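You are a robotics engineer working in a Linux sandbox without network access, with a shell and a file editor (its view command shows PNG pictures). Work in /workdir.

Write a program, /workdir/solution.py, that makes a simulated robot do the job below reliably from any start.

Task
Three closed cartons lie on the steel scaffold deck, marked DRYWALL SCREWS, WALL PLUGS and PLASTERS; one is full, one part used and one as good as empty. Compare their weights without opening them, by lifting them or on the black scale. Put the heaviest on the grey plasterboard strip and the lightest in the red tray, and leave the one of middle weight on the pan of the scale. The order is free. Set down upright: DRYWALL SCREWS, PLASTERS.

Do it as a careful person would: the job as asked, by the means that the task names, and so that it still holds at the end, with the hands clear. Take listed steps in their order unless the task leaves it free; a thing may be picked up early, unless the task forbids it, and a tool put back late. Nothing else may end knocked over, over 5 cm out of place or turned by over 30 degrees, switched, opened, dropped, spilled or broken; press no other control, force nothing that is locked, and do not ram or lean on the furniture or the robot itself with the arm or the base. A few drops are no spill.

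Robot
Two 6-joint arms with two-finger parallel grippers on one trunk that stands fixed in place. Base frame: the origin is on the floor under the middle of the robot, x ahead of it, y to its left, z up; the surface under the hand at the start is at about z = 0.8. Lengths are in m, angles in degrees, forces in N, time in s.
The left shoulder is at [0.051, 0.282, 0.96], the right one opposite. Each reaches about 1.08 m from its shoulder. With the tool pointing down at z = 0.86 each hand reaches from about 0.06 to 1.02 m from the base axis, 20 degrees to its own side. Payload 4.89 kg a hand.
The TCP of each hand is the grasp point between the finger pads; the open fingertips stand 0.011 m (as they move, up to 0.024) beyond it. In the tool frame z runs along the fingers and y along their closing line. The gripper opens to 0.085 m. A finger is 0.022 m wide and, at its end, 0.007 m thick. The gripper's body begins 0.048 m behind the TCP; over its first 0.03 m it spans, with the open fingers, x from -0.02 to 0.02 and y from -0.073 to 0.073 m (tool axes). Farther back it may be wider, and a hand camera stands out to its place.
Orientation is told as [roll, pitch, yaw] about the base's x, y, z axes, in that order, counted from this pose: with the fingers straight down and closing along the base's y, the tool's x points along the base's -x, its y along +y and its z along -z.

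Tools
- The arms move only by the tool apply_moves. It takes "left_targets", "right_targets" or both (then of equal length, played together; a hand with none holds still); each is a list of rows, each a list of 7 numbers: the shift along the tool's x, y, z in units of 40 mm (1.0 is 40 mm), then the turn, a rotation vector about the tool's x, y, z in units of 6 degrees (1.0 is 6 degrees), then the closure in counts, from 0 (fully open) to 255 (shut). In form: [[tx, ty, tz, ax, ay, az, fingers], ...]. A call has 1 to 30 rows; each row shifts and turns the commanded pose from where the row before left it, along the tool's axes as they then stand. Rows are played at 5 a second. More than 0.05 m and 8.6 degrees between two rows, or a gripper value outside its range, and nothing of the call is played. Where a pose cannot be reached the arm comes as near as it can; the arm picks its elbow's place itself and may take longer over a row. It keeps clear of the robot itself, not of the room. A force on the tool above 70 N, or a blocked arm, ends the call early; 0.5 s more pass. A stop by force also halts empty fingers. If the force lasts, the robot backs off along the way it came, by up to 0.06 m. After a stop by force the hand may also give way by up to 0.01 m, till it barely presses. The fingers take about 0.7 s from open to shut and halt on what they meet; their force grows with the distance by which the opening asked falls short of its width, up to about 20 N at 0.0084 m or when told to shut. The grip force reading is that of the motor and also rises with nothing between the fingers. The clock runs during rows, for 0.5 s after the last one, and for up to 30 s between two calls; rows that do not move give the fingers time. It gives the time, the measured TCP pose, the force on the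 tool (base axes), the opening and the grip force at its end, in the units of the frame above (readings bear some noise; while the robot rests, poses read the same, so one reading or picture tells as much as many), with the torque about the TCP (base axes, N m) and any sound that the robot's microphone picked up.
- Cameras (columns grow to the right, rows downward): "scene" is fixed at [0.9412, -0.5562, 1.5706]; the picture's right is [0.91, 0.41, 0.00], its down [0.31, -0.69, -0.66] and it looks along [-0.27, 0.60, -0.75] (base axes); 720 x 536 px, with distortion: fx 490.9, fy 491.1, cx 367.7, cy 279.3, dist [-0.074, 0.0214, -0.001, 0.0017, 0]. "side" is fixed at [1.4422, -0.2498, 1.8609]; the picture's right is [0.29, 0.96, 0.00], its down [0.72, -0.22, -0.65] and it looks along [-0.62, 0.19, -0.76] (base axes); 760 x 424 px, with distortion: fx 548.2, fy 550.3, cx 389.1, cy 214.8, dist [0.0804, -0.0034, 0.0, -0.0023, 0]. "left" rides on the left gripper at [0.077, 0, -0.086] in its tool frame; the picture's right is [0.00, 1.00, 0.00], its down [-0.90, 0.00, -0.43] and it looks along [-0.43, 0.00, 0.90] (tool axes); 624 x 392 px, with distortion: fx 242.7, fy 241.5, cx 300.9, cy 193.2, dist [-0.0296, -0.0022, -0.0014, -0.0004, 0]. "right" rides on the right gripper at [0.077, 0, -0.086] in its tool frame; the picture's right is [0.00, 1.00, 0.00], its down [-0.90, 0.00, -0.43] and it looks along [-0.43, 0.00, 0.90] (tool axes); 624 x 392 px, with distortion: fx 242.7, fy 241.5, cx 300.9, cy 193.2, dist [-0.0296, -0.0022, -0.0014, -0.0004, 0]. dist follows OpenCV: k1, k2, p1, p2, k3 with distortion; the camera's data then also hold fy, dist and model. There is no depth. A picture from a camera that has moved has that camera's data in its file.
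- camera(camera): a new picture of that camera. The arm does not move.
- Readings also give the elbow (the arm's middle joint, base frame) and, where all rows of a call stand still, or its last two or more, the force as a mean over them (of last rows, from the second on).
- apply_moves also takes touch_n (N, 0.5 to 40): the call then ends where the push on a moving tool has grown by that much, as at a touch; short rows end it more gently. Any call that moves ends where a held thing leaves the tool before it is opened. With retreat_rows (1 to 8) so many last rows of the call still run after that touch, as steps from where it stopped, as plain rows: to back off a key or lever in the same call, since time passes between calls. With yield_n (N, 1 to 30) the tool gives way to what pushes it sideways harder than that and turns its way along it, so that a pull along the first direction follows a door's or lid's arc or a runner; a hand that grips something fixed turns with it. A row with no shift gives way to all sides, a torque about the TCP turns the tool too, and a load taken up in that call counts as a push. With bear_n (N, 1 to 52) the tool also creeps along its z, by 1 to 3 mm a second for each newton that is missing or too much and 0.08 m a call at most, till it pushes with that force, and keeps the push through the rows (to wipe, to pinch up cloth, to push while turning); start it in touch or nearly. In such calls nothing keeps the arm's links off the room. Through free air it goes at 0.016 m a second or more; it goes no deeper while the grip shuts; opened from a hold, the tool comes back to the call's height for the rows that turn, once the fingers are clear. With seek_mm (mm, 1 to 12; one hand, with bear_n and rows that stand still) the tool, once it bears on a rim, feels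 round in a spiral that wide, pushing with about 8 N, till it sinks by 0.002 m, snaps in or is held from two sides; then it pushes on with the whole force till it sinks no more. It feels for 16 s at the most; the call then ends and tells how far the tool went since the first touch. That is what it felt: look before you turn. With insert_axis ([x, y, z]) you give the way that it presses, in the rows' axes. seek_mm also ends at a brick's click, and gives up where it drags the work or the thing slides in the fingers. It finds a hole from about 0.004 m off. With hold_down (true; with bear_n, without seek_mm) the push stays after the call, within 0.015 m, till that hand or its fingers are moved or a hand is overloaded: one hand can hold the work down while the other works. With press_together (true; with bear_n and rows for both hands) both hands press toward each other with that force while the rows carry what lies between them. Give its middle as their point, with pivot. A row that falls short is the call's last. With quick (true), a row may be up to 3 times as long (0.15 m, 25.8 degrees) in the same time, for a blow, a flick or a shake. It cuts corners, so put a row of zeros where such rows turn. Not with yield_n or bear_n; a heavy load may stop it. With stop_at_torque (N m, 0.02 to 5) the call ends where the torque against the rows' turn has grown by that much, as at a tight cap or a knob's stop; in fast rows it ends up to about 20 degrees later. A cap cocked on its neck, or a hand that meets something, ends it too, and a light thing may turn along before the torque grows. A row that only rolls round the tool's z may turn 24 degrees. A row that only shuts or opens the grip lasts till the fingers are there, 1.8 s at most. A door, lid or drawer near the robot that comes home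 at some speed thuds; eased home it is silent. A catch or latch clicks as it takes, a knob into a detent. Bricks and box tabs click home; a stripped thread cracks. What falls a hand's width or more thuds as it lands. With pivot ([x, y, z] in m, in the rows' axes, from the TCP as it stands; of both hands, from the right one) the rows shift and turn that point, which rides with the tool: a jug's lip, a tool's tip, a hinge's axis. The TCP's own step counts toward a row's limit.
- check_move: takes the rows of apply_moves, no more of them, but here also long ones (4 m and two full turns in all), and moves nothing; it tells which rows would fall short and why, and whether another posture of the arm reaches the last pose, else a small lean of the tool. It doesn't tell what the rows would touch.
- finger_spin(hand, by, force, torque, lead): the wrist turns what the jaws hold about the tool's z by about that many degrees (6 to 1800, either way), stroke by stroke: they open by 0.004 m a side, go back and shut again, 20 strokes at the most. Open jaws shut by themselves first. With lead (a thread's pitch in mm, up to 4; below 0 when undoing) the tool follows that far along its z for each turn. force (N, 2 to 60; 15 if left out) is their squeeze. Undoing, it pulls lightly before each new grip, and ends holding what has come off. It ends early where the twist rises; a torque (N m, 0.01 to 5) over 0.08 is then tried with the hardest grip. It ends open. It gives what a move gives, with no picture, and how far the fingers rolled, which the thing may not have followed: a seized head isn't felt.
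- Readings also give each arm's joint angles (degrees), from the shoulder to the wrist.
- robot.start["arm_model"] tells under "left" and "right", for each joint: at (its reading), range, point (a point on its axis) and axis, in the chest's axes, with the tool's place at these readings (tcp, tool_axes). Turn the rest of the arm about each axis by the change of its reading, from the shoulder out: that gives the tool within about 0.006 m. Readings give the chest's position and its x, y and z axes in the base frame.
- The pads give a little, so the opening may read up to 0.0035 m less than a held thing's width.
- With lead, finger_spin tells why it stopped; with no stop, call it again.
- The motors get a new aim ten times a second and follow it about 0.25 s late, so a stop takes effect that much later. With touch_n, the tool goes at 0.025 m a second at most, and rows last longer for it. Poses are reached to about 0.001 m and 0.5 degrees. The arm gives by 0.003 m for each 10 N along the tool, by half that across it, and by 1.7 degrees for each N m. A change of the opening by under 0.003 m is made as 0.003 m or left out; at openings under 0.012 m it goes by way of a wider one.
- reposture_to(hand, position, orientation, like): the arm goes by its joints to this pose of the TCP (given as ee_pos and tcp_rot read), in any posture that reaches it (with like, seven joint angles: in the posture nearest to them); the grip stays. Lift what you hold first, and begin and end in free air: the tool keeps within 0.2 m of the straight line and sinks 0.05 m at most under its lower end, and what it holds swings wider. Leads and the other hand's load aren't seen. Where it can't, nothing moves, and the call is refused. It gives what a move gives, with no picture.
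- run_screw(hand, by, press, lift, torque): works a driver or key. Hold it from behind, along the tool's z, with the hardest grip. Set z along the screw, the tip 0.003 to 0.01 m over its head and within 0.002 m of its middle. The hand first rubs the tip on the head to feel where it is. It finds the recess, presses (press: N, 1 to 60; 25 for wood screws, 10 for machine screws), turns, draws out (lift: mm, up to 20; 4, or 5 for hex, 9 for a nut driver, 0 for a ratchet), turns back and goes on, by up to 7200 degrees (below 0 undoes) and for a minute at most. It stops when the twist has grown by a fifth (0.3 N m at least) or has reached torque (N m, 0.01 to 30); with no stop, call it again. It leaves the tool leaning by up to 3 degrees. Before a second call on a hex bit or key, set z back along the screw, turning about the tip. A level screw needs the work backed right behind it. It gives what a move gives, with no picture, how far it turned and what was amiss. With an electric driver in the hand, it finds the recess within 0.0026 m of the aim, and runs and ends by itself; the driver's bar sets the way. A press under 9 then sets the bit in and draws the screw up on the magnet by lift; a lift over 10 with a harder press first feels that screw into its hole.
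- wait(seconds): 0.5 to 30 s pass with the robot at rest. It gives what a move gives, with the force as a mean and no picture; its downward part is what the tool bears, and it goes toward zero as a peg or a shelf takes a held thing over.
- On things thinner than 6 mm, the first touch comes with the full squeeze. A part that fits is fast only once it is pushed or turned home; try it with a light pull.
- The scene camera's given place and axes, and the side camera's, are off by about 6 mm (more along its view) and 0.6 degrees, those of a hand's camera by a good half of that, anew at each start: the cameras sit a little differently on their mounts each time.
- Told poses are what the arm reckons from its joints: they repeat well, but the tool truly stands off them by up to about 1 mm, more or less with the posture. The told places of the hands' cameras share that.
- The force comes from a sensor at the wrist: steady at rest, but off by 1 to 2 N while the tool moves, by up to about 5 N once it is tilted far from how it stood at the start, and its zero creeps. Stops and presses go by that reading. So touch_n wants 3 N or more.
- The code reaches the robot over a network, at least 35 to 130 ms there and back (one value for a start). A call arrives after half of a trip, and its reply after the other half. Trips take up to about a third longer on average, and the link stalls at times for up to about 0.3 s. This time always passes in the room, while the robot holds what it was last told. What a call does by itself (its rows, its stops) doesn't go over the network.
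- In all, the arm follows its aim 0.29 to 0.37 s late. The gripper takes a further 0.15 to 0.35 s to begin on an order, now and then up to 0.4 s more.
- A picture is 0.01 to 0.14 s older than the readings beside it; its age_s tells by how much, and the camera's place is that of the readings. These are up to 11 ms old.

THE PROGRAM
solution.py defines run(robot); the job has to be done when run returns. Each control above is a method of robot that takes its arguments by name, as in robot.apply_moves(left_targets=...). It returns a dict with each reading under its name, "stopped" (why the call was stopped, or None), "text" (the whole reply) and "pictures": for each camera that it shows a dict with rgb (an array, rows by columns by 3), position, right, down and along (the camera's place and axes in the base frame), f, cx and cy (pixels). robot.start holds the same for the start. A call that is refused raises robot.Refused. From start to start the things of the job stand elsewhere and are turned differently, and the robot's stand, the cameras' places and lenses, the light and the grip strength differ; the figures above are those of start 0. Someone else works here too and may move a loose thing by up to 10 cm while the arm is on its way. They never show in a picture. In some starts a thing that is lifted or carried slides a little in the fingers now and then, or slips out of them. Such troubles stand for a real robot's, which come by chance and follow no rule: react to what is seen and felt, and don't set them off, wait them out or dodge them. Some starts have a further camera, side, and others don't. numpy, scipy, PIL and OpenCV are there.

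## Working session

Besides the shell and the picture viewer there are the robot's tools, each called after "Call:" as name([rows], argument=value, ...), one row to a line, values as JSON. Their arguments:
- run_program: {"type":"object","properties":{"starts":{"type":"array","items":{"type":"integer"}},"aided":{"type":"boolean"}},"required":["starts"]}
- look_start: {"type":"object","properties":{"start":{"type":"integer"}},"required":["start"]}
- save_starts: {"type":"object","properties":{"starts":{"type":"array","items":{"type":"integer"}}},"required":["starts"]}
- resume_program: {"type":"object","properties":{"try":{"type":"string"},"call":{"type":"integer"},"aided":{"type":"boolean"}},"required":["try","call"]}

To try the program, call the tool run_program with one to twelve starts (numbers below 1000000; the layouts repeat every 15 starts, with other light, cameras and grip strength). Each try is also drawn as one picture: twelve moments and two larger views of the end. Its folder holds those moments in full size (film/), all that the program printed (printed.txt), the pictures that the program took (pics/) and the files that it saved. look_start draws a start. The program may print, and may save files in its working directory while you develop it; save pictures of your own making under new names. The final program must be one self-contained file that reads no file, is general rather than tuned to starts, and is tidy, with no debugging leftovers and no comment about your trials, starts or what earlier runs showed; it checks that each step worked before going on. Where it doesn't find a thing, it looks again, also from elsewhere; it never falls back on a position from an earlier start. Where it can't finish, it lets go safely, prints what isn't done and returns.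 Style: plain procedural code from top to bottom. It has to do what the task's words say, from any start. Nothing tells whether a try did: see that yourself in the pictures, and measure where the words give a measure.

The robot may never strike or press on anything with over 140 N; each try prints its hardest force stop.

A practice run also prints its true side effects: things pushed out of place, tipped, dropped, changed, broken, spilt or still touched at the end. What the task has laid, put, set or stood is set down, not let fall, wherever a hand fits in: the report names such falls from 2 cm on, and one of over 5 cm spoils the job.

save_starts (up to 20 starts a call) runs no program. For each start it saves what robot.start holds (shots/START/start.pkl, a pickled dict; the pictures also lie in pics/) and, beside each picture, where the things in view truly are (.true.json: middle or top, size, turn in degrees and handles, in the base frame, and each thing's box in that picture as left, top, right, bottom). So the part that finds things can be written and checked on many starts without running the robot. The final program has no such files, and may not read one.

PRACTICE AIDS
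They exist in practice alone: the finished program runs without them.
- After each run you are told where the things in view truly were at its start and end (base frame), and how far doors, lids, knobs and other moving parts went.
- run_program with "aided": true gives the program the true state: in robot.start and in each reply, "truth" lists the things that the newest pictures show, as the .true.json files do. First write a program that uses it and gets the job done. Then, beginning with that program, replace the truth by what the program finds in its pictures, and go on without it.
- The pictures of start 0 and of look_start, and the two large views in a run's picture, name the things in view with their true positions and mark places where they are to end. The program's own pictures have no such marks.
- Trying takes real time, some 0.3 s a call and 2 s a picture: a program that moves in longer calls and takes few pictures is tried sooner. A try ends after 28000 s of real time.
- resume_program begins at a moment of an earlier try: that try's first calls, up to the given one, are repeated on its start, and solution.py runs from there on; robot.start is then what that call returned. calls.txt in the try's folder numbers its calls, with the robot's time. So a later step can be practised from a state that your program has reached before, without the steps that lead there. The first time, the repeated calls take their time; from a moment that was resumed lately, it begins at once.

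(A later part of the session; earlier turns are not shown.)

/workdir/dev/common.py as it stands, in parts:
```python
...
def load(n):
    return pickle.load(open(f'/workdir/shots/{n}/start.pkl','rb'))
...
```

```bash
cd /workdir; ls; ls dev runs; cat dev/common.py; cat dev/per.py
```

```text
dev
pics
runs
shots
solution.py
start0
dev:
a.jpg
b.jpg
common.py
m0.jpg
m1.jpg
m2.jpg
per.py
t1.py

runs:
002_start0
003_start4
004_start1
004_start13
004_start4
004_start6
import pickle,json,glob,os,numpy as np,cv2
def load(n):
    return pickle.load(open(f'/workdir/shots/{n}/start.pkl','rb'))
def truth(n):
    T={}
    for f in glob.glob(f'/workdir/shots/{n}/pics/*.true.json'):
        for t in json.load(open(f))['things']:
            T[t['name']]=t
    return T
def project(pic,P):
    d=np.asarray(P,float)-pic['position']
    z=d@np.asarray(pic['along']); x=d@np.asarray(pic['right'])/z; y=d@np.asarray(pic['down'])/z
    k1,k2,p1,p2,k3=pic['dist']; r2=x*x+y*y; g=1+r2*(k1+r2*(k2+r2*k3))
    return np.stack([pic['cx']+pic['f']*(x*g+2*p1*x*y+p2*(r2+2*x*x)),pic['cy']+pic['fy']*(y*g+p1*(r2+2*y*y)+2*p2*x*y)],-1)
def rect(pic,o,u,v,nu,nv):
    a,b=np.meshgrid(np.arange(nu),np.arange(nv))
    uv=project(pic,np.array(o)+a[...,None]*np.array(u)+b[...,None]*np.array(v)).astype(np.float32)
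    return cv2.remap(pic['rgb'],uv[...,0],uv[...,1],cv2.INTER_CUBIC)
def runpic(path):
    p=json.load(open(path[:-4]+'.json'))
    for k in ('position','right','down','along','dist'): p[k]=np.array(p[k])
    p['rgb']=cv2.imread(path)[:,:,::-1].copy()
    return p
from scipy.spatial.transform import Rotation
def Rz(a): return Rotation.from_euler('z',a,degrees=True).as_matrix()
def records(run):
    fs=sorted(glob.glob(run+'/pics/*.png'))
    fs=[f for f in fs if not os.path.basename(f).startswith('000')]
    fs.sort(key=lambda f:int(os.path.basename(f).split('_')[0]))
    L=[json.loads(l) for l in open(run+'/truth.jsonl')]
    assert len(L)==len(fs),(len(L),len(fs))
    for l,f in zip(L,fs):
        assert f.endswith(l['cam']+'.png'); l['file']=f
    return L
from functools import lru_cache
from types import SimpleNamespace
import cv2
import numpy as np
from scipy.spatial.transform import Rotation
from scipy.special import ndtr

DECK = 0.80
DOWN = np.diag([-1.0, 1.0, -1.0])
SCREWS, PLUGS, PLASTERS = 'drywall screw box', 'wall plug box', 'plaster box'
STRIP, TRAY, SCALE = 'plasterboard strip', 'reject tray', 'bench scale'
CARTONS = (SCREWS, PLUGS, PLASTERS)
SIZE = {SCREWS: (0.13, 0.075, 0.08), PLUGS: (0.11, 0.075, 0.06), PLASTERS: (0.08, 0.04, 0.06),
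        STRIP: (0.27, 0.075, 0.017), TRAY: (0.20, 0.15, 0.05), SCALE: (0.17, 0.22, 0.018)}
SIZE = {k: np.array(v) for k, v in SIZE.items()}
PAPER, BLACK, RED, BLUE = (1.0, 0.0), (0.15, 0.0), (0.45, 0.55), (0.45, -0.45)
PRINT = {SCREWS: (RED, 0.64, 1.68, 0.69), PLUGS: (BLUE, 0.64, 1.15, 0.53), PLASTERS: (BLUE, 0.58, 0.92, 0.55)}
# right, up, outward
FACES = np.array([[(1, 0, 0), (0, 1, 0), (0, 0, 1)], [(1, 0, 0), (0, 0, 1), (0, -1, 0)], [(-1, 0, 0), (0, 0, 1), (0, 1, 0)]], float)
CORNERS = np.array([(x, y, z) for x in (-.5, .5) for y in (-.5, .5) for z in (-.5, .5)])

def turn(axis, degrees):
    return Rotation.from_rotvec(np.multiply.outer(np.radians(degrees), np.eye(3)['xyz'.index(axis)])).as_matrix()

def project(view, points):
    x, y, depth = np.moveaxis((points - view.position) @ view.axes.T, -1, 0)
    x, y = x / np.maximum(depth, 1e-3), y / np.maximum(depth, 1e-3)
    k1, k2, p1, p2, k3 = view.dist
    r2 = np.minimum(x * x + y * y, 3.5)
    gain = 1 + r2 * (k1 + r2 * (k2 + r2 * k3))
    u = view.cx + view.fx * (x * gain + 2 * p1 * x * y + p2 * (r2 + 2 * x * x))
    v = view.cy + view.fy * (y * gain + 2 * p2 * x * y + p1 * (r2 + 2 * y * y))
    return np.clip(np.stack([u, v], -1), -9999, 9999).astype(np.float32)

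def sample(image, pixels):
    return cv2.remap(image, pixels, None, cv2.INTER_LINEAR)

def make_view(pic):
    rgb = pic['rgb'].astype(np.float32)
    grey = rgb.mean(2)
    neutral = np.median(rgb[(grey > np.median(grey)) & (grey <= np.percentile(grey, 90))], axis=0)
    rgb = rgb / neutral
    image = np.dstack([rgb.mean(2), rgb[..., 0] - rgb[..., 2], np.ones_like(grey)])
    return SimpleNamespace(position=np.array(pic['position']), axes=np.array([pic['right'], pic['down'], pic['along']]),
                           fx=pic['f'], fy=pic.get('fy', pic['f']), cx=pic['cx'], cy=pic['cy'], dist=[float(k) for k in pic.get('dist', [0] * 5)], image=image, blurs={})

def blurred(view, blur, point):
    pixels = blur * view.fx / np.linalg.norm(point - view.position)
    level = int(round(2 * np.log2(np.sqrt(max(pixels ** 2 - 0.6, 0.1)))))
    if level not in view.blurs:
        view.blurs[level] = cv2.GaussianBlur(view.image, (0, 0), 2 ** (level / 2))
    return view.blurs[level]

def blank(view, points):
    hull = cv2.convexHull(project(view, points).astype(np.int32))
    mask = cv2.fillConvexPoly(np.zeros(view.image.shape[:2], np.uint8), hull, 1)
    view.image[mask > 0, 2] = 0
    view.blurs.clear()

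def tip_length(opening):
    return 0.011 + 0.013 * np.sqrt(max(1 - (opening / 0.085) ** 2, 0))

def box(xs, ys, zs):
    return np.array([(x, y, z) for x in xs for y in ys for z in zs])

def gripper_parts(opening):
    half, tip = opening / 2, tip_length(opening)
    parts = [box((-.022, .022), (-.045, .045), (-.09, -.05))]
    for s in (-1, 1):
        parts.append(box((-.013, .013), (s * (half - .001), s * (half + .015)), (tip - .045, tip + .001)))
        parts.append(np.vstack([box((-.02, .02), (s * (half - .001), s * (half + .034)), (tip - .06, tip - .04)), box((-.02, .02), (s * .01, s * .075), (-.08,))]))
    return parts

def pad_offset(views):
    """views: (view, tcp, R)"""
    view, tcp, R = views[0]
    image = cv2.GaussianBlur(np.mean([np.log(v.image[..., 0] + 0.05) for v, _, _ in views], 0), (0, 0), 0.7)
    t = np.linspace(0.1, 0.9, 14)[:, None]
    edge, inward = [], []
    for s in (-1, 1):
        for a, b, d in (((.011, .011), (-.011, .011), (0, -1)), ((-.011, .011), (-.011, -.026), (1, 0)), ((.011, .011), (.011, -.026), (-1, 0))):
            xz = np.array(a) + t * np.subtract(b, a)
            edge.append(np.c_[xz[:, 0], np.full(len(t), s * 0.0427), xz[:, 1]])
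            inward.append(np.tile((d[0], 0, d[1]), (len(t), 1)))
    edge, inward = np.vstack(edge), np.vstack(inward)
    on, inside = project(view, tcp + edge @ R.T), project(view, tcp + (edge + 0.001 * inward) @ R.T)
    along = project(view, tcp + (edge + 0.001 * np.cross(inward, (0, 1, 0))) @ R.T) - on
    normal = along[:, ::-1] * (1, -1) / np.linalg.norm(along, axis=1, keepdims=True)
    normal = (normal * np.sign(np.sum(normal * (inside - on), 1, keepdims=True))).astype(np.float32)
    best = np.zeros(3)
    for step, count, width in ((0.001, (11, 11, 16), 2.0), (0.00025, (5, 5, 8), 1.0)):
        offsets = best + step * box(*(range(-n, n + 1) for n in count))
        pixels = project(view, tcp + (edge - offsets[:, None]) @ R.T)
        contrast = np.clip(sample(image, pixels - width * normal) - sample(image, pixels + width * normal), -0.6, 0.6).mean(1)
        best = offsets[contrast.argmax()]
    return best, contrast.max()

@lru_cache(None)
def label(name, face, fineness):
    right, up, out = FACES[face]
    w, h, d = np.abs(FACES[face]) @ SIZE[name]
    blur = SIZE[name][1] / fineness
    ink, brand, title, note = PRINT[name]
    fit = min(1, 0.86 * w / (title * h))
    half = fit * title * h / w / 2
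    patches = [(0, 1, .033, .263, ink, 1), (.08, .08 + brand * h / w, .08, .23, PAPER, .42),
               (.5 - half, .5 + half, .43 - .108 * fit, .43 + .108 * fit, BLACK, .66),
               (.06, .06 + note * h / w, .578, .716, ink, .36), (.06, .59, .77, .95, BLACK, .1), (.693, .935, .70, .89, BLACK, .42)]
    u, v = (a.ravel() for a in np.meshgrid(*((np.arange(n) + .5) / n for n in (int(w / blur / 1.5), int(h / blur / 1.3)))))
    colour = np.tile(PAPER, (len(u), 1))
    for u0, u1, v0, v1, paint, cover in patches:
        share = cover * (ndtr((u - u0) * w / blur) - ndtr((u - u1) * w / blur)) * (ndtr((v - v0) * h / blur) - ndtr((v - v1) * h / blur))
        colour += share[:, None] * (paint - colour)
    points = np.outer((u - .5) * w, right) + np.outer((.5 - v) * h, up) + out * d / 2
    return SimpleNamespace(points=points, colour=colour.astype(np.float32), blur=blur, centre=out * d / 2, band=up * .352 * h + out * d / 2, out=out, area=w * h)

def normalised(values, weight):
    weight = weight[..., None]
    count = weight.sum(-2, keepdims=True) + 1e-6
    centred = (values - (values * weight).sum(-2, keepdims=True) / count) * weight
    return centred / np.sqrt((centred ** 2).sum((-1, -2), keepdims=True) + 2e-4 * count)

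def compare(view, model, R, p, weight=None):
    seen = sample(blurred(view, model.blur, p.mean(0)), project(view, p[:, None] + model.points @ R.transpose(0, 2, 1)))
    if weight is None:
        weight = (seen[..., 2] > 0.9).astype(np.float32)
    return normalised(seen[..., :2], weight), normalised(model.colour, weight), weight

def pixel_area(view, model, R, p):
    ray = view.position - p - R @ model.centre
    distance = np.linalg.norm(ray, axis=-1)
    facing = np.sum(ray * (R @ model.out), -1) / distance
    return np.where(facing > 0.25, facing * model.area * (view.fx / distance) ** 2, 0)

def likeness(view, name, R, p, fineness=32):
    """Mean correlation and the pixels seen"""
    total, area, whole = 0, 1e-9, 1e-9
    for face in range(len(FACES)):
        model = label(name, face, fineness)
        a = pixel_area(view, model, R, p)
        if a > 0:
            seen, wanted, weight = compare(view, model, R[None], p[None])
            total += a * weight.mean() * (seen * wanted).sum()
            area += a * weight.mean(); whole += a
    return total / area, area, area / whole

def refine(view, name, R, p, free, levels=(16, 32)):
    steps = np.eye(6)[list(free)] * np.array([1, 1, 1, *[2 / SIZE[name][0]] * 3])
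    for fineness in levels:
        models = [label(name, f, fineness) for f in range(len(FACES))]
        for _ in range(10):
            probe = np.vstack([np.zeros(6), steps, -steps]) * models[0].blur * 0.4
            Rs, ps = Rotation.from_rotvec(probe[:, 3:]).as_matrix() @ R, p + probe[:, :3]
            rows = []
            for model in models:
                area = pixel_area(view, model, R, p)
                if area > 0:
                    seen, wanted, weight = compare(view, model, R[None], p[None])
                    trust = np.sqrt(area * weight.mean()) * np.clip((seen * wanted).sum(), 0, 1) ** 2
                    rows.append(trust * (compare(view, model, Rs, ps, weight)[0] - wanted).reshape(len(ps), -1))
            if not rows:
                break
            error = np.hstack(rows)
            slope = (error[1:1 + len(steps)] - error[1 + len(steps):]) / 0.8
            normal = slope @ slope.T
            change = np.clip(-np.linalg.solve(normal + np.eye(len(steps)) * (1e-3 * np.trace(normal) / len(steps) + 1e-9), slope @ error[0]), -2, 2)
            shift = change @ steps * models[0].blur
            R, p = Rotation.from_rotvec(shift[3:]).as_matrix() @ R, p + shift[:3]
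            if np.abs(change).max() < 0.02:
                break
    return R, p

def seeds(view, name, near, radius):
    """points on the plane at carton height where the band's colour lies next to paper"""
    step = SIZE[name][1] / 12
    axis = np.arange(-radius, radius, step)
    grid = np.dstack([*np.meshgrid(near[0] + axis, near[1] + axis), np.full((len(axis),) * 2, DECK + SIZE[name][2])])
    seen = sample(blurred(view, step / 2, grid[len(axis) // 2, len(axis) // 2]), project(view, grid))
    tint = np.sign(PRINT[name][0][1]) * seen[..., 1] / (seen[..., 0] + 0.2) * (seen[..., 2] > 0.5)
    ridge = cv2.morphologyEx(tint.astype(np.float32), cv2.MORPH_TOPHAT, np.ones((7, 7)))
    keep = (ridge > 0.12) & (tint > 0.12) & (ridge > 0.6 * cv2.dilate(ridge, np.ones((3, 3))))
    return grid[keep][np.argsort(-ridge[keep])[:400]]

def candidates(view, name, near, radius, attitudes, count=5):
    rays = seeds(view, name, near, radius) - view.position
    found = []
    for face in range(len(FACES)):
        model = label(name, face, 16)
        R = attitudes[pixel_area(view, model, attitudes, np.array([*near[:2], DECK])) > 0] if face else attitudes[(attitudes @ model.out)[:, 2] > -0.5]
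        if not len(R) or not len(rays):
            continue
        band = R @ model.band
        height = DECK + np.abs(R[:, 2]) @ SIZE[name] / 2 + band[:, 2]
        p = (view.position + rays[:, None] * ((height - view.position[2]) / rays[:, 2:])[..., None] - band).reshape(-1, 3)
        R = np.tile(R, (len(rays), 1, 1))
        ok = pixel_area(view, model, R, p) > 250
        R, p = R[ok], p[ok]
        for i in range(0, len(p), 4000):
            seen, wanted, weight = compare(view, model, R[i:i + 4000], p[i:i + 4000])
            score = (seen * wanted).sum((1, 2)) * np.minimum(weight.mean(1) / 0.8, 1)
            found += [(score[k], R[i + k], p[i + k]) for k in np.argsort(-score)[:60]]
    chosen = []
    for score, R, p in sorted(found, key=lambda f: -f[0]):
        if score > 0.5 and len(chosen) < count and all(np.linalg.norm(p - q) > 0.015 or np.trace(R.T @ Q) < 2.7 for Q, q in chosen):
            chosen.append((R, p))
    return chosen
UPRIGHT = turn('z', np.arange(0, 360, 10))
```

```bash
cd /workdir; cat solution.py; cat dev/t1.py
```

```text
import json
from types import SimpleNamespace
import numpy as np
from scipy.spatial.transform import Rotation

DOWN = np.diag([-1.0, 1.0, -1.0])
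SIDE = {'left': 1, 'right': -1}
DECK = 0.80
SCREWS, PLUGS, PLASTERS = 'drywall screw box', 'wall plug box', 'plaster box'
STRIP, TRAY, SCALE = 'plasterboard strip', 'reject tray', 'bench scale'
CARTONS = (SCREWS, PLUGS, PLASTERS)
LOG = open('truth.jsonl', 'w')

def turn(yaw):
    return Rotation.from_euler('z', yaw, degrees=True).as_matrix()
def fold(a, period=180):
    return (a + period / 2) % period - period / 2
def pose(S, hand):
    return np.array(S.now[hand + '_ee_pos']), Rotation.from_euler('xyz', S.now[hand + '_tcp_rot'], degrees=True).as_matrix() @ DOWN
def note(S, r, what):
    for t in r.get('truth', []):
        if t['name'] in CARTONS + (STRIP, TRAY, SCALE):
            old = S.true.get(t['name'])
            if old and t['name'] != S.held and (np.linalg.norm(np.subtract(old['centre'], t['centre'])) > .003 or abs(fold(old['yaw'] - t['yaw'], 360)) > 3):
                print('   !! moved', t['name'], old['centre'], old['yaw'], '->', t['centre'], t['yaw'], t['tilt'], 'in', what)
            S.true[t['name']] = t
def call(S, fn, hand, what, **kw):
    S.now = r = fn(**kw); S.n += 1
    note(S, r, what)
    extra = ''
    if S.held:
        t = S.true[S.held]; p, R = pose(S, hand)
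        extra = 'held %s tilt %s' % (np.round(1000 * R.T @ (np.array(t['centre']) - p)), t['tilt'])
    print(S.n, r['time_s'], hand, what, r[hand + '_ee_pos'], r[hand + '_tcp_rot'], 'F', r[hand + '_ft_force'], 'w', r[hand + '_width'], r[hand + '_grasp_force'], extra, r['stopped'] or '',
          [l for l in r['text'].split('\n') if ':' not in l or 'sound' in l or 'short' in l] or '')
def shoot(S, cams, tag):
    for c in cams:
        if c in S.robot.start['pictures']:
            r = S.robot.camera(camera=c); S.n += 1
            note(S, r, 'camera')
            LOG.write(json.dumps(dict(n=S.n, cam=c, tag=tag, held=S.held, true=S.true, now={k: v for k, v in S.now.items() if k.startswith(('left_', 'right_'))})) + '\n'); LOG.flush()
    for k, t in S.true.items():
        S.things[k] = SimpleNamespace(name=k, xy=np.array(t['centre'][:2]), yaw=t['yaw'], size=np.array(t['size']), foot=t['foot_top_z'][0], top=t['foot_top_z'][1], tilt=t['tilt'])

def plan_rows(S, hand, pos, R1, step, n=None):
    p0, R0 = S.aim[hand]
    rv = Rotation.from_matrix(R0.T @ R1).as_rotvec()
    need = max(np.linalg.norm(pos - p0) / step, np.degrees(np.linalg.norm(rv)) / 8.0)
    n = n or int(min(np.ceil(1.5 * need), np.ceil(need) + 3)) or 1
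    if n is None: return need
    w = np.minimum(np.minimum(np.arange(n) + .5, n - .5 - np.arange(n)) / 2.5, 1); w /= w.sum()
    rows = []; s = 0
    for d in w:
        R = R0 @ Rotation.from_rotvec(rv * s).as_matrix()
        rows.append([float(v) for v in (*(R.T @ (pos - p0) * d / .04), *(np.degrees(rv) * d / 6), S.grip[hand])])
        s += d
    if np.max(w) * need > 1.04: return plan_rows(S, hand, pos, R1, step, n + 1)
    return rows
def move(S, hand, pos, yaw, step=.046, touch=None, what='move'):
    pos = np.array(pos, float); R1 = turn(yaw) @ DOWN
    p0, R0 = S.aim[hand]
    y0 = np.degrees(np.arctan2(-R0[0, 1], R0[1, 1]))
    if abs(yaw - y0) > 170:
        move(S, hand, (p0 + pos) / 2, (yaw + y0) / 2, step); p0, R0 = S.aim[hand]
    rows = plan_rows(S, hand, pos, R1, step)
    for i in range(0, len(rows), 30):
        call(S, S.robot.apply_moves, hand, what, **{hand + '_targets': rows[i:i + 30]}, **({'touch_n': touch} if touch else {}))
        if S.now['stopped']: break
    p, R = pose(S, hand)
    if S.now['stopped'] or np.linalg.norm(p - pos) > .005:
        d = pos - p0; f = np.clip((p - p0) @ d / max(d @ d, 1e-9), 0, 1)
        q = p0 + f * d
        S.aim[hand] = (q, R1 if np.allclose(R0, R1) else R) if np.linalg.norm(q - p) < .003 else (p, R)
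        return False
    S.aim[hand] = (pos, R1)
    return True
def lift_to(S, hand, z, **kw):
    p, R = S.aim[hand]
    return move(S, hand, (p[0], p[1], z), np.degrees(np.arctan2(-R[0, 1], R[1, 1])), **kw)
def jaws(S, hand, width):
    S.grip[hand] = int(np.clip(round(255 * (1 - width / .085)), 0, 255))
    call(S, S.robot.apply_moves, hand, 'jaws %.3f' % width, **{hand + '_targets': [[0] * 6 + [S.grip[hand]]]})
def bearing(S, hand):
    call(S, S.robot.wait, hand, 'wait', seconds=.8)
    return -S.now[hand + '_mean force'][2]
def spare(hand, xy, z):
    r = np.sqrt(max(.812 ** 2 - (z + .242 - .96) ** 2, 0)) + .1
    return np.hypot(r, .133) - np.hypot(xy[0] - .06, xy[1] - .42 * SIDE[hand])
def park(S, hand):
    goal = np.array([.56, .46 * SIDE[hand], 1.06])
    if np.linalg.norm(S.aim[hand][0] - goal) > .01:
        move(S, hand, goal, 0, what='park')
def gap(t, pts):
    q = np.abs((pts[..., :2] - t.xy) @ turn(t.yaw)[:2, :2]) - t.size[:2] / 2
    q = np.concatenate([q, pts[..., 2:] - t.top], -1)
    return np.linalg.norm(np.maximum(q, 0), axis=-1) + np.minimum(q.max(-1), 0)
def choose_grasp(S, c):
    opening = min(.085, c.size[1] + .012)
    tip = .011 + .013 * np.sqrt(1 - (opening / .085) ** 2)
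    shape = np.array([(x, s * (opening / 2 + y), z - tip) for x in (-.013, 0, .013) for s in (-1, 1) for y, z in ((0, 0), (.008, 0), (.014, .007), (.014, .04), (.032, .044))])
    best = None
    for depth in (.03, .024, .018, .012):
        for along in np.array((0, -1, 1, -2, 2)) * .008:
            p = np.array([*(c.xy + turn(c.yaw)[:2, 0] * along), c.top - min(depth, c.size[2] - tip - .012)])
            pts = p + shape @ turn(c.yaw).T
            room, who = min((gap(t, pts).min(), t.name) for t in S.things.values() if t is not c)
            merit = min(room, .006) * 10 + depth - abs(along)
            if best is None or merit > best[0]: best = (merit, p, opening, room, who)
    return best[1:]
def free_spot(S, c, hands, near):
    best = None
    for x in np.arange(-.1, .11, .02):
        for y in np.arange(-.2, .21, .02):
            xy = S.middle + (x, y)
            if min(spare(h, xy, .95) for h in hands) < .01 or abs(x) > .07: continue
            for yaw in (0, 45, 90, -45):
                pts = np.array([(a * c.size[0] / 2, b * (c.size[1] / 2 + (.02 if a == 0 else 0)), DECK) for a in (-1, -.5, 0, .5, 1) for b in (-1, 0, 1)]) @ turn(yaw).T + (*xy, 0)
                room = min(gap(t, pts).min() for t in S.things.values() if t is not c)
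                merit = min(room, .035) * 10 - np.linalg.norm(xy - near)
                if best is None or merit > best[0]: best = (merit, xy, yaw, room)
    print('free spot', best)
    return best[1], best[2]
def pick(S, hand, name):
    park(S, 'left' if hand == 'right' else 'right')
    for attempt in range(4):
        c = S.things[name]
        p, opening, room, who = choose_grasp(S, c); yaw = fold(c.yaw)
        high = max(t.top for t in S.things.values()) + .045
        S.grip[hand] = 0
        if S.aim[hand][0][2] < high - .005: lift_to(S, hand, high)
        move(S, hand, (*p[:2], high), yaw, what='hover')
        shoot(S, [hand], 'hover ' + name)
        if np.linalg.norm(S.things[name].xy - c.xy) > .01 or abs(fold(S.things[name].yaw - c.yaw)) > 5:
            shoot(S, ['scene', 'side'], 'again'); continue
        c = S.things[name]
        if c.tilt > 20: print('TIPPED', S.true[name]); return None
        p, opening, room, who = choose_grasp(S, c); yaw = yaw + fold(c.yaw - yaw)
        print('grasp', name, p, opening, 'room', room, who)
        S.grip[hand] = int(round(255 * (1 - opening / .085)))
        move(S, hand, (*p[:2], c.top + .03), yaw, what='near')
        shoot(S, [hand], 'near ' + name)
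        if np.linalg.norm(S.things[name].xy - c.xy) > .004: continue
        if not move(S, hand, p, yaw, step=.012, touch=5, what='descend'): continue
        tare = bearing(S, hand)
        S.held = name
        jaws(S, hand, c.size[1] - .012)
        return SimpleNamespace(tare=tare, z=p[2], above=p[2] - c.foot, opening=opening, along=(p[:2] - c.xy) @ turn(yaw)[:2, 0], width=S.now[hand + '_width'])
def holding(S, hand, g):
    return S.now[hand + '_width'] > g.width - .004
def release(S, hand, g):
    jaws(S, hand, g.opening); name = S.held; S.held = None
    print('released', S.true[name])
    lift_to(S, hand, max(t.top for t in S.things.values()) + .065, what='up')
def set_down(S, hand, g, z):
    if S.aim[hand][0][2] > z + .03: lift_to(S, hand, z + .025, step=.025, what='lower')
    lift_to(S, hand, z - .008, step=.005, touch=3.5, what='setdown')
    release(S, hand, g)
def weigh(S, name):
    for attempt in range(3):
        c = S.things[name]
        hand = max(SIDE, key=lambda h: min(spare(h, c.xy, .95), .05) + (.02 if h == S.last else 0) + 1e-3 * spare(h, c.xy, .95)); S.last = hand
        g = pick(S, hand, name)
        if not g: return 0
        ok = lift_to(S, hand, g.z + .022, step=.01, what='lift') and lift_to(S, hand, g.z + .017, what='ease')
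        w = bearing(S, hand) - g.tare
        if ok and holding(S, hand, g):
            print('WEIGHT', name, w)
            set_down(S, hand, g, g.z); return w
        print('SLIP while weighing'); release(S, hand, g); shoot(S, [hand, 'scene', 'side'], 'slip')
    return 0
def goal_of(S, place, hand, c):
    t = S.things[place]
    if place == SCALE: return t.xy + turn(t.yaw)[:2, 1] * .018, t.yaw, t.top
    if place == TRAY: return t.xy, t.yaw, t.foot + .005
    for s in (0, -.01, .01, -.02, .02, -.03, .03, -.04, .04):
        xy = t.xy + turn(t.yaw)[:2, 0] * s
        if spare(hand, xy, .95) > 0: break
    return xy, t.yaw, t.top - .002
def deliver(S, name, place):
    for attempt in range(5):
        c = S.things[name]
        if np.linalg.norm(c.xy - S.things[place].xy) < .05: return
        able = {h: min(spare(h, c.xy, .95), spare(h, goal_of(S, place, h, c)[0], .95)) for h in SIDE}
        print(name, 'able', able)
        hand = max(able, key=able.get); relay = able[hand] < 0
        if relay: hand = max(SIDE, key=lambda h: spare(h, c.xy, .95))
        g = pick(S, hand, name)
        if not g: return
        z = max(t.top for t in S.things.values() if t.name != name) + .015 + g.above
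        z = max(z, DECK + .075 + g.above)
        ok = lift_to(S, hand, z, step=.025, what='lift')
        for look in range(3):
            if not holding(S, hand, g): break
            xy, yaw, floor = (*free_spot(S, c, SIDE, S.middle), DECK) if relay else goal_of(S, place, hand, c)
            yaw = fold(yaw)
            ok = move(S, hand, (*(xy + turn(yaw)[:2, 0] * g.along), z), yaw, step=.03, what='carry')
            old = S.things[place].xy
            shoot(S, ['left', 'right', 'scene', 'side'], 'above ' + place)
            if np.linalg.norm(old - S.things[place].xy) < .005: break
        if holding(S, hand, g): set_down(S, hand, g, floor + g.above)
        else:
            print('SLIP while carrying'); release(S, hand, g)
        shoot(S, [hand], 'after ' + name)
def run(robot):
    S = SimpleNamespace(robot=robot, now=robot.start, true={}, things={}, held=None, n=0, grip={'left': 0, 'right': 0}, last='right')
    S.aim = {h: pose(S, h) for h in SIDE}
    note(S, robot.start, 'start')
    for x, z in ((.78, 1.12), (.56, 1.15)):
        goal = {h: np.array([x, .22 * SIDE[h], z]) for h in SIDE}
        n = max(len(plan_rows(S, h, goal[h], DOWN, .046)) for h in SIDE)
        call(S, robot.apply_moves, 'left', 'survey', **{h + '_targets': plan_rows(S, h, goal[h], DOWN, .046, n) for h in SIDE})
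        S.aim = {h: (goal[h], DOWN) for h in SIDE}
        shoot(S, SIDE, 'survey')
    shoot(S, ['scene', 'side'], 'survey')
    S.middle = np.array([S.things[SCALE].xy[0], S.things[SCALE].xy[1] - .3])
    weight = {name: weigh(S, name) for name in CARTONS}
    order = sorted(CARTONS, key=weight.get, reverse=True)
    for name, place in zip(order, (STRIP, SCALE, TRAY)):
        deliver(S, name, place)
    for x, z in ((.78, 1.12), (.56, 1.15)):
        goal = {h: np.array([x, .22 * SIDE[h], z]) for h in SIDE}
        n = max(len(plan_rows(S, h, goal[h], DOWN, .046)) for h in SIDE)
        call(S, robot.apply_moves, 'left', 'survey', **{h + '_targets': plan_rows(S, h, goal[h], DOWN, .046, n) for h in SIDE})
        S.aim = {h: (goal[h], DOWN) for h in SIDE}
        shoot(S, SIDE, 'final')
    shoot(S, ['scene', 'side'], 'final')
from common import *
import per,time
from per import *
def hp(l,h): return np.array(l[h+'_ee_pos']),Rotation.from_euler('xyz',l[h+'_tcp_rot'],degrees=True).as_matrix()@DOWN
np.set_printoptions(precision=1,suppress=True)
for s in (1,4,6,13):
    L=records('../runs/004_start%d'%s)
    for h in ('left','right'):
        vs=[(make_view(runpic(l['file'])),*hp(l['now'],h)) for l in L if l['tag']=='survey' and l['cam']==h]
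        st=load(s); vs.append((make_view(st['pictures'][h]),*hp(st,h)))
        off,c=pad_offset(vs)
        print(s,h,'pads',off*1000,'%.2f'%c,'single',[pad_offset([v])[0]*1000 for v in vs])
        for l in L:
            if l['cam']==h and l['tag'].startswith('near'):
                name=l['tag'][5:];t=l['true'][name];v=make_view(runpic(l['file']));tcp,Rt=hp(l['now'],h)
                v.position=v.position+Rt@off
                for part in gripper_parts(l['now'][h+'_width']): blank(v,tcp+part@Rt.T)
                R0=turn('z',t['yaw']);p0=np.array(t['centre'])
                R,p=refine(v,name,R0,p0,range(6),(16,32,64))
                R2,p2=refine(v,name,R0,p0,(0,1,2,5),(16,32,64))
                print('    ',name[:6],'6dof',Rt.T@(p-p0)*1000,Rotation.from_matrix(R0.T@R).as_rotvec(degrees=True),'4dof',Rt.T@(p2-p0)*1000,Rotation.from_matrix(R0.T@R2).as_rotvec(degrees=True)[2:],'%.2f %.0f %.2f'%likeness(v,name,R2,p2))
```

```bash
cd /workdir; ls runs/004_start1 runs/004_start1/pics | head -70; ls shots/0 shots/0/pics; python3 -c "
import json
d=json.load(open('shots/0/pics/000_scene.true.json'))
for t in d['things']: print(t)
"
```

```text
runs/004_start1:
calls.txt
film
film.png
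pics
printed.txt
solution.py
truth.jsonl

runs/004_start1/pics:
000_left.json
000_left.png
000_right.json
000_right.png
000_scene.json
000_scene.png
000_side.json
000_side.png
002_left.json
002_left.png
003_right.json
003_right.png
006_left.json
006_left.png
007_right.json
007_right.png
008_scene.json
008_scene.png
009_side.json
009_side.png
013_right.json
013_right.png
015_right.json
015_right.png
029_right.json
029_right.png
031_right.json
031_right.png
045_right.json
045_right.png
047_right.json
047_right.png
062_left.json
062_left.png
064_left.json
064_left.png
072_left.json
072_left.png
073_right.json
073_right.png
074_scene.json
074_scene.png
075_side.json
075_side.png
081_left.json
081_left.png
083_left.json
083_left.png
085_left.json
085_left.png
094_left.json
094_left.png
096_left.json
096_left.png
098_left.json
098_left.png
106_left.json
106_left.png
107_right.json
107_right.png
shots/0:
pics
start.pkl

shots/0/pics:
000_left.json
000_left.png
000_left.true.json
000_right.json
000_right.png
000_right.true.json
000_scene.json
000_scene.png
000_scene.true.json
000_side.json
000_side.png
000_side.true.json
{'name': 'drywall screw box', 'centre': [0.676, -0.043, 0.84], 'size': [0.13, 0.075, 0.08], 'yaw': -178.0, 'tilt': 0, 'foot_top_z': [0.8, 0.88], 'box': [313, 269, 394, 343]}
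{'name': 'plasterboard strip', 'centre': [0.873, -0.022, 0.81], 'size': [0.27, 0.075, 0.012], 'yaw': -122.0, 'tilt': 1, 'foot_top_z': [0.8, 0.82], 'box': [384, 298, 524, 395]}
{'name': 'plaster box', 'centre': [0.571, 0.085, 0.83], 'size': [0.08, 0.04, 0.06], 'yaw': 172.0, 'tilt': 0, 'foot_top_z': [0.8, 0.86], 'box': [315, 226, 358, 271]}
{'name': 'reject tray', 'centre': [0.88, -0.29, 0.825], 'size': [0.2, 0.15, 0.05], 'yaw': 0.0, 'tilt': 0, 'foot_top_z': [0.8, 0.85], 'box': [321, 401, 485, 556]}
{'name': 'wall plug box', 'centre': [0.686, -0.217, 0.83], 'size': [0.11, 0.075, 0.06], 'yaw': -90.0, 'tilt': 0, 'foot_top_z': [0.8, 0.86], 'box': [275, 342, 349, 429]}
{'name': 'bench scale pan', 'top': [0.67, 0.288, 0.818], 'size': [0.146, 0.14], 'yaw': 0.0}
{'name': 'grinder wheel', 'centre': [0.685, -0.348, 0.851], 'moves': 'turns', 'axis': [0.92, -0.4, 0.0], 'pivot': [0.685, -0.348, 0.851], 'now': -0.0, 'shut_open': [0.0, 360.0], 'box': [242, 422, 296, 463]}
{'name': 'angle grinder switch', 'centre': [0.594, -0.448, 0.877], 'handles': [[0.597, -0.449, 0.881]], 'moves': 'turns', 'axis': [-0.4, -0.92, 0.0], 'pivot': [0.591, -0.447, 0.87], 'now': -0.0, 'shut_open': [0.0, 60.0], 'box': [168, 466, 181, 479]}
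{'name': 'angle grinder', 'centre': [0.596, -0.467, 0.836], 'size': [0.344, 0.106, 0.072], 'yaw': 67.0, 'tilt': 0, 'foot_top_z': [0.799, 0.872], 'box': [49, 399, 288, 567]}
{'name': 'bench scale', 'centre': [0.67, 0.27, 0.809], 'size': [0.17, 0.22, 0.018], 'yaw': 0.0, 'tilt': 0, 'foot_top_z': [0.8, 0.818], 'box': [362, 181, 461, 256]}
{'name': 'bench scale tare button', 'centre': [0.725, 0.184, 0.819], 'handles': [[0.725, 0.184, 0.821]], 'moves': 'slides', 'axis': [0.0, 0.0, -1.0], 'now': -0.0, 'shut_open': [0.0, 0.002], 'box': [418, 241, 426, 248]}
{'name': 'grinding disc', 'centre': [0.772, -0.477, 0.803], 'size': [0.115, 0.112, 0.006], 'yaw': 30.0, 'tilt': 0, 'foot_top_z': [0.8, 0.806], 'box': [237, 522, 321, 567]}
{'name': 'battery pack', 'centre': [0.536, -0.573, 0.845], 'size': [0.07, 0.1, 0.05], 'yaw': 67.0, 'tilt': 0, 'foot_top_z': [0.82, 0.87], 'box': [46, 495, 133, 563]}
{'name': 'pack A catch', 'centre': [0.516, -0.622, 0.844], 'handles': [[0.514, -0.626, 0.864]], 'moves': 'turns', 'axis': [-0.92, 0.4, 0.0], 'pivot': [0.52, -0.61, 0.85], 'now': -0.0, 'shut_open': [0.0, 28.0]}
{'name': 'cordless screwdriver chuck', 'centre': [0.796, 0.428, 0.824], 'moves': 'turns', 'axis': [-0.81, 0.58, 0.0], 'pivot': [0.807, 0.42, 0.824], 'now': -0.0, 'shut_open': [0.0, 360.0], 'box': [475, 179, 490, 193]}
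{'name': 'screwdriver direction switch', 'centre': [0.868, 0.381, 0.855], 'handles': [[0.87, 0.383, 0.859]], 'moves': 'turns', 'axis': [0.81, -0.58, 0.0], 'pivot': [0.866, 0.378, 0.848], 'now': -0.0, 'shut_open': [0.0, 60.0], 'box': [508, 194, 516, 203]}
```

View /workdir/start0/pics/000_scene.png

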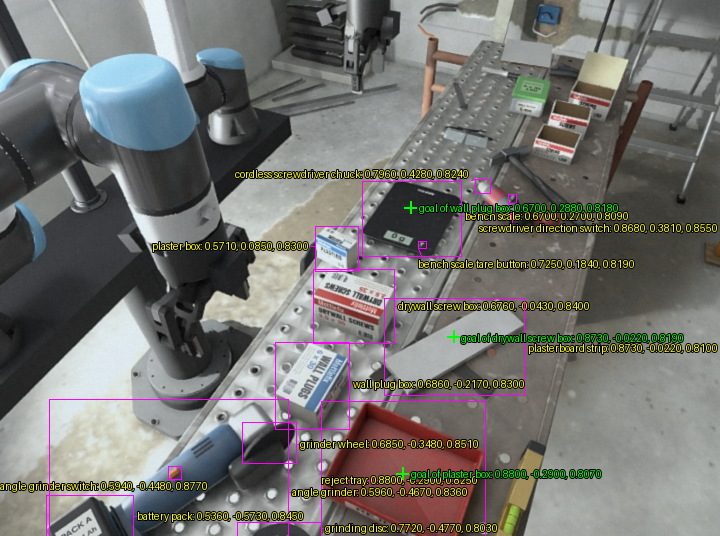

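```bash
cd /workdir; cp solution.py dev/aided_v1.py; python3 - <<'E'
s=open('solution.py').read()
i=s.index("    S.middle = np.array")
s=s[:i]
open('solution.py','w').write(s)
E
tail -15 solution.py; python3 -c "
import pickle
st=pickle.load(open('shots/0/start.pkl','rb'))
print(st.keys()); import pprint; pprint.pprint(st['arm_model']); print({k:(v if k!='rgb' else v.shape) for k,v in st['pictures']['left'].items()})"
```

```text
        if holding(S, hand, g): set_down(S, hand, g, floor + g.above)
        else:
            print('SLIP while carrying'); release(S, hand, g)
        shoot(S, [hand], 'after ' + name)
def run(robot):
    S = SimpleNamespace(robot=robot, now=robot.start, true={}, things={}, held=None, n=0, grip={'left': 0, 'right': 0}, last='right')
    S.aim = {h: pose(S, h) for h in SIDE}
    note(S, robot.start, 'start')
    for x, z in ((.78, 1.12), (.56, 1.15)):
        goal = {h: np.array([x, .22 * SIDE[h], z]) for h in SIDE}
        n = max(len(plan_rows(S, h, goal[h], DOWN, .046)) for h in SIDE)
        call(S, robot.apply_moves, 'left', 'survey', **{h + '_targets': plan_rows(S, h, goal[h], DOWN, .046, n) for h in SIDE})
        S.aim = {h: (goal[h], DOWN) for h in SIDE}
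        shoot(S, SIDE, 'survey')
    shoot(S, ['scene', 'side'], 'survey')
dict_keys(['stopped', 'text', 'time_s', 'left_ee_pos', 'left_tcp_rot', 'left_ft_force', 'left_torque', 'left_width', 'left_grasp_force', 'left_joint angles', 'left_elbow', 'right_ee_pos', 'right_tcp_rot', 'right_ft_force', 'right_torque', 'right_width', 'right_grasp_force', 'right_joint angles', 'right_elbow', 'chest position', 'chest axes', 'pictures', 'arm_model'])
{'left': {'at': [3.72, 3.06, 0.0, 88.33, 91.4, 89.98, 3.73],
          'axis': [[0.0, 0.0, -1.0],
                   [0.0648, 0.9979, 0.0],
                   [0.0, 0.0, 0.0],
                   [0.0648, 0.9979, 0.0],
                   [-0.0648, -0.9979, 0.0],
                   [0.9979, -0.0648, 0.0],
                   [0.0, 0.0004, 1.0]],
          'point': [[0.06, 0.42, 0.0],
                    [0.0511, 0.2823, 0.0],
                    [0.0511, 0.2823, 0.0],
                    [0.0822, 0.4115, 0.4244],
                    [0.4733, 0.3861, 0.4149],
                    [0.465, 0.2594, 0.4149],
                    [0.5648, 0.2529, 0.3149]],
          'range': [[-170.0, 170.0],
                    [-95.0, 112.0],
                    [0.0, 0.0],
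                    [2.0, 164.0],
                    [-66.0, 273.0],
                    [-170.0, 170.0],
                    [-175.0, 175.0]],
          'slides': [False, False, False, False, False, False, False],
          'tcp': [0.5648, 0.2528, 0.1728],
          'tool_axes': [[-1.0, -0.0002, 0.0],
                        [-0.0002, 1.0, -0.0004],
                        [0.0, -0.0004, -1.0]]},
 'right': {'at': [-2.73, 10.8, 0.0, 84.22, 95.0, 90.0, -2.73],
           'axis': [[0.0, 0.0, 1.0],
                    [0.0477, 0.9989, 0.0],
                    [0.0, 0.0, 0.0],
                    [0.0477, 0.9989, 0.0],
                    [-0.0477, -0.9989, 0.0],
                    [-0.9989, 0.0477, 0.0003],
                    [-0.0003, 0.0, -1.0]],
           'point': [[0.06, -0.42, 0.0],
                     [0.0666, -0.2822, 0.0],
                     [0.0666, -0.2822, 0.0],
                     [0.1399, -0.4168, 0.4175],
                     [0.5299, -0.4354, 0.3832],
                     [0.536, -0.3086, 0.3832],
                     [0.6358, -0.3133, 0.2832]],
           'range': [[-170.0, 170.0],
                     [-95.0, 112.0],
                     [0.0, 0.0],
                     [2.0, 164.0],
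                     [-66.0, 273.0],
                     [-170.0, 170.0],
                     [-175.0, 175.0]],
           'slides': [False, False, False, False, False, False, False],
           'tcp': [0.6358, -0.3133, 0.1411],
           'tool_axes': [[-1.0, 0.0, 0.0003],
                         [0.0, 1.0, 0.0],
                         [-0.0003, 0.0, -1.0]]}}
{'position': array([0.4879, 0.2534, 1.2186]), 'right': array([-1.4e-03,  1.0e+00,  5.0e-04]), 'down': array([0.9028, 0.001 , 0.43  ]), 'along': array([ 0.43  ,  0.001 , -0.9028]), 'f': 242.7, 'cx': 300.9, 'cy': 193.2, 'fy': 241.5, 'dist': array([-0.0296, -0.0022, -0.0014, -0.0004,  0.    ]), 'model': 'radial', 'age_s': 0.037, 'rgb': (392, 624, 3)}
```

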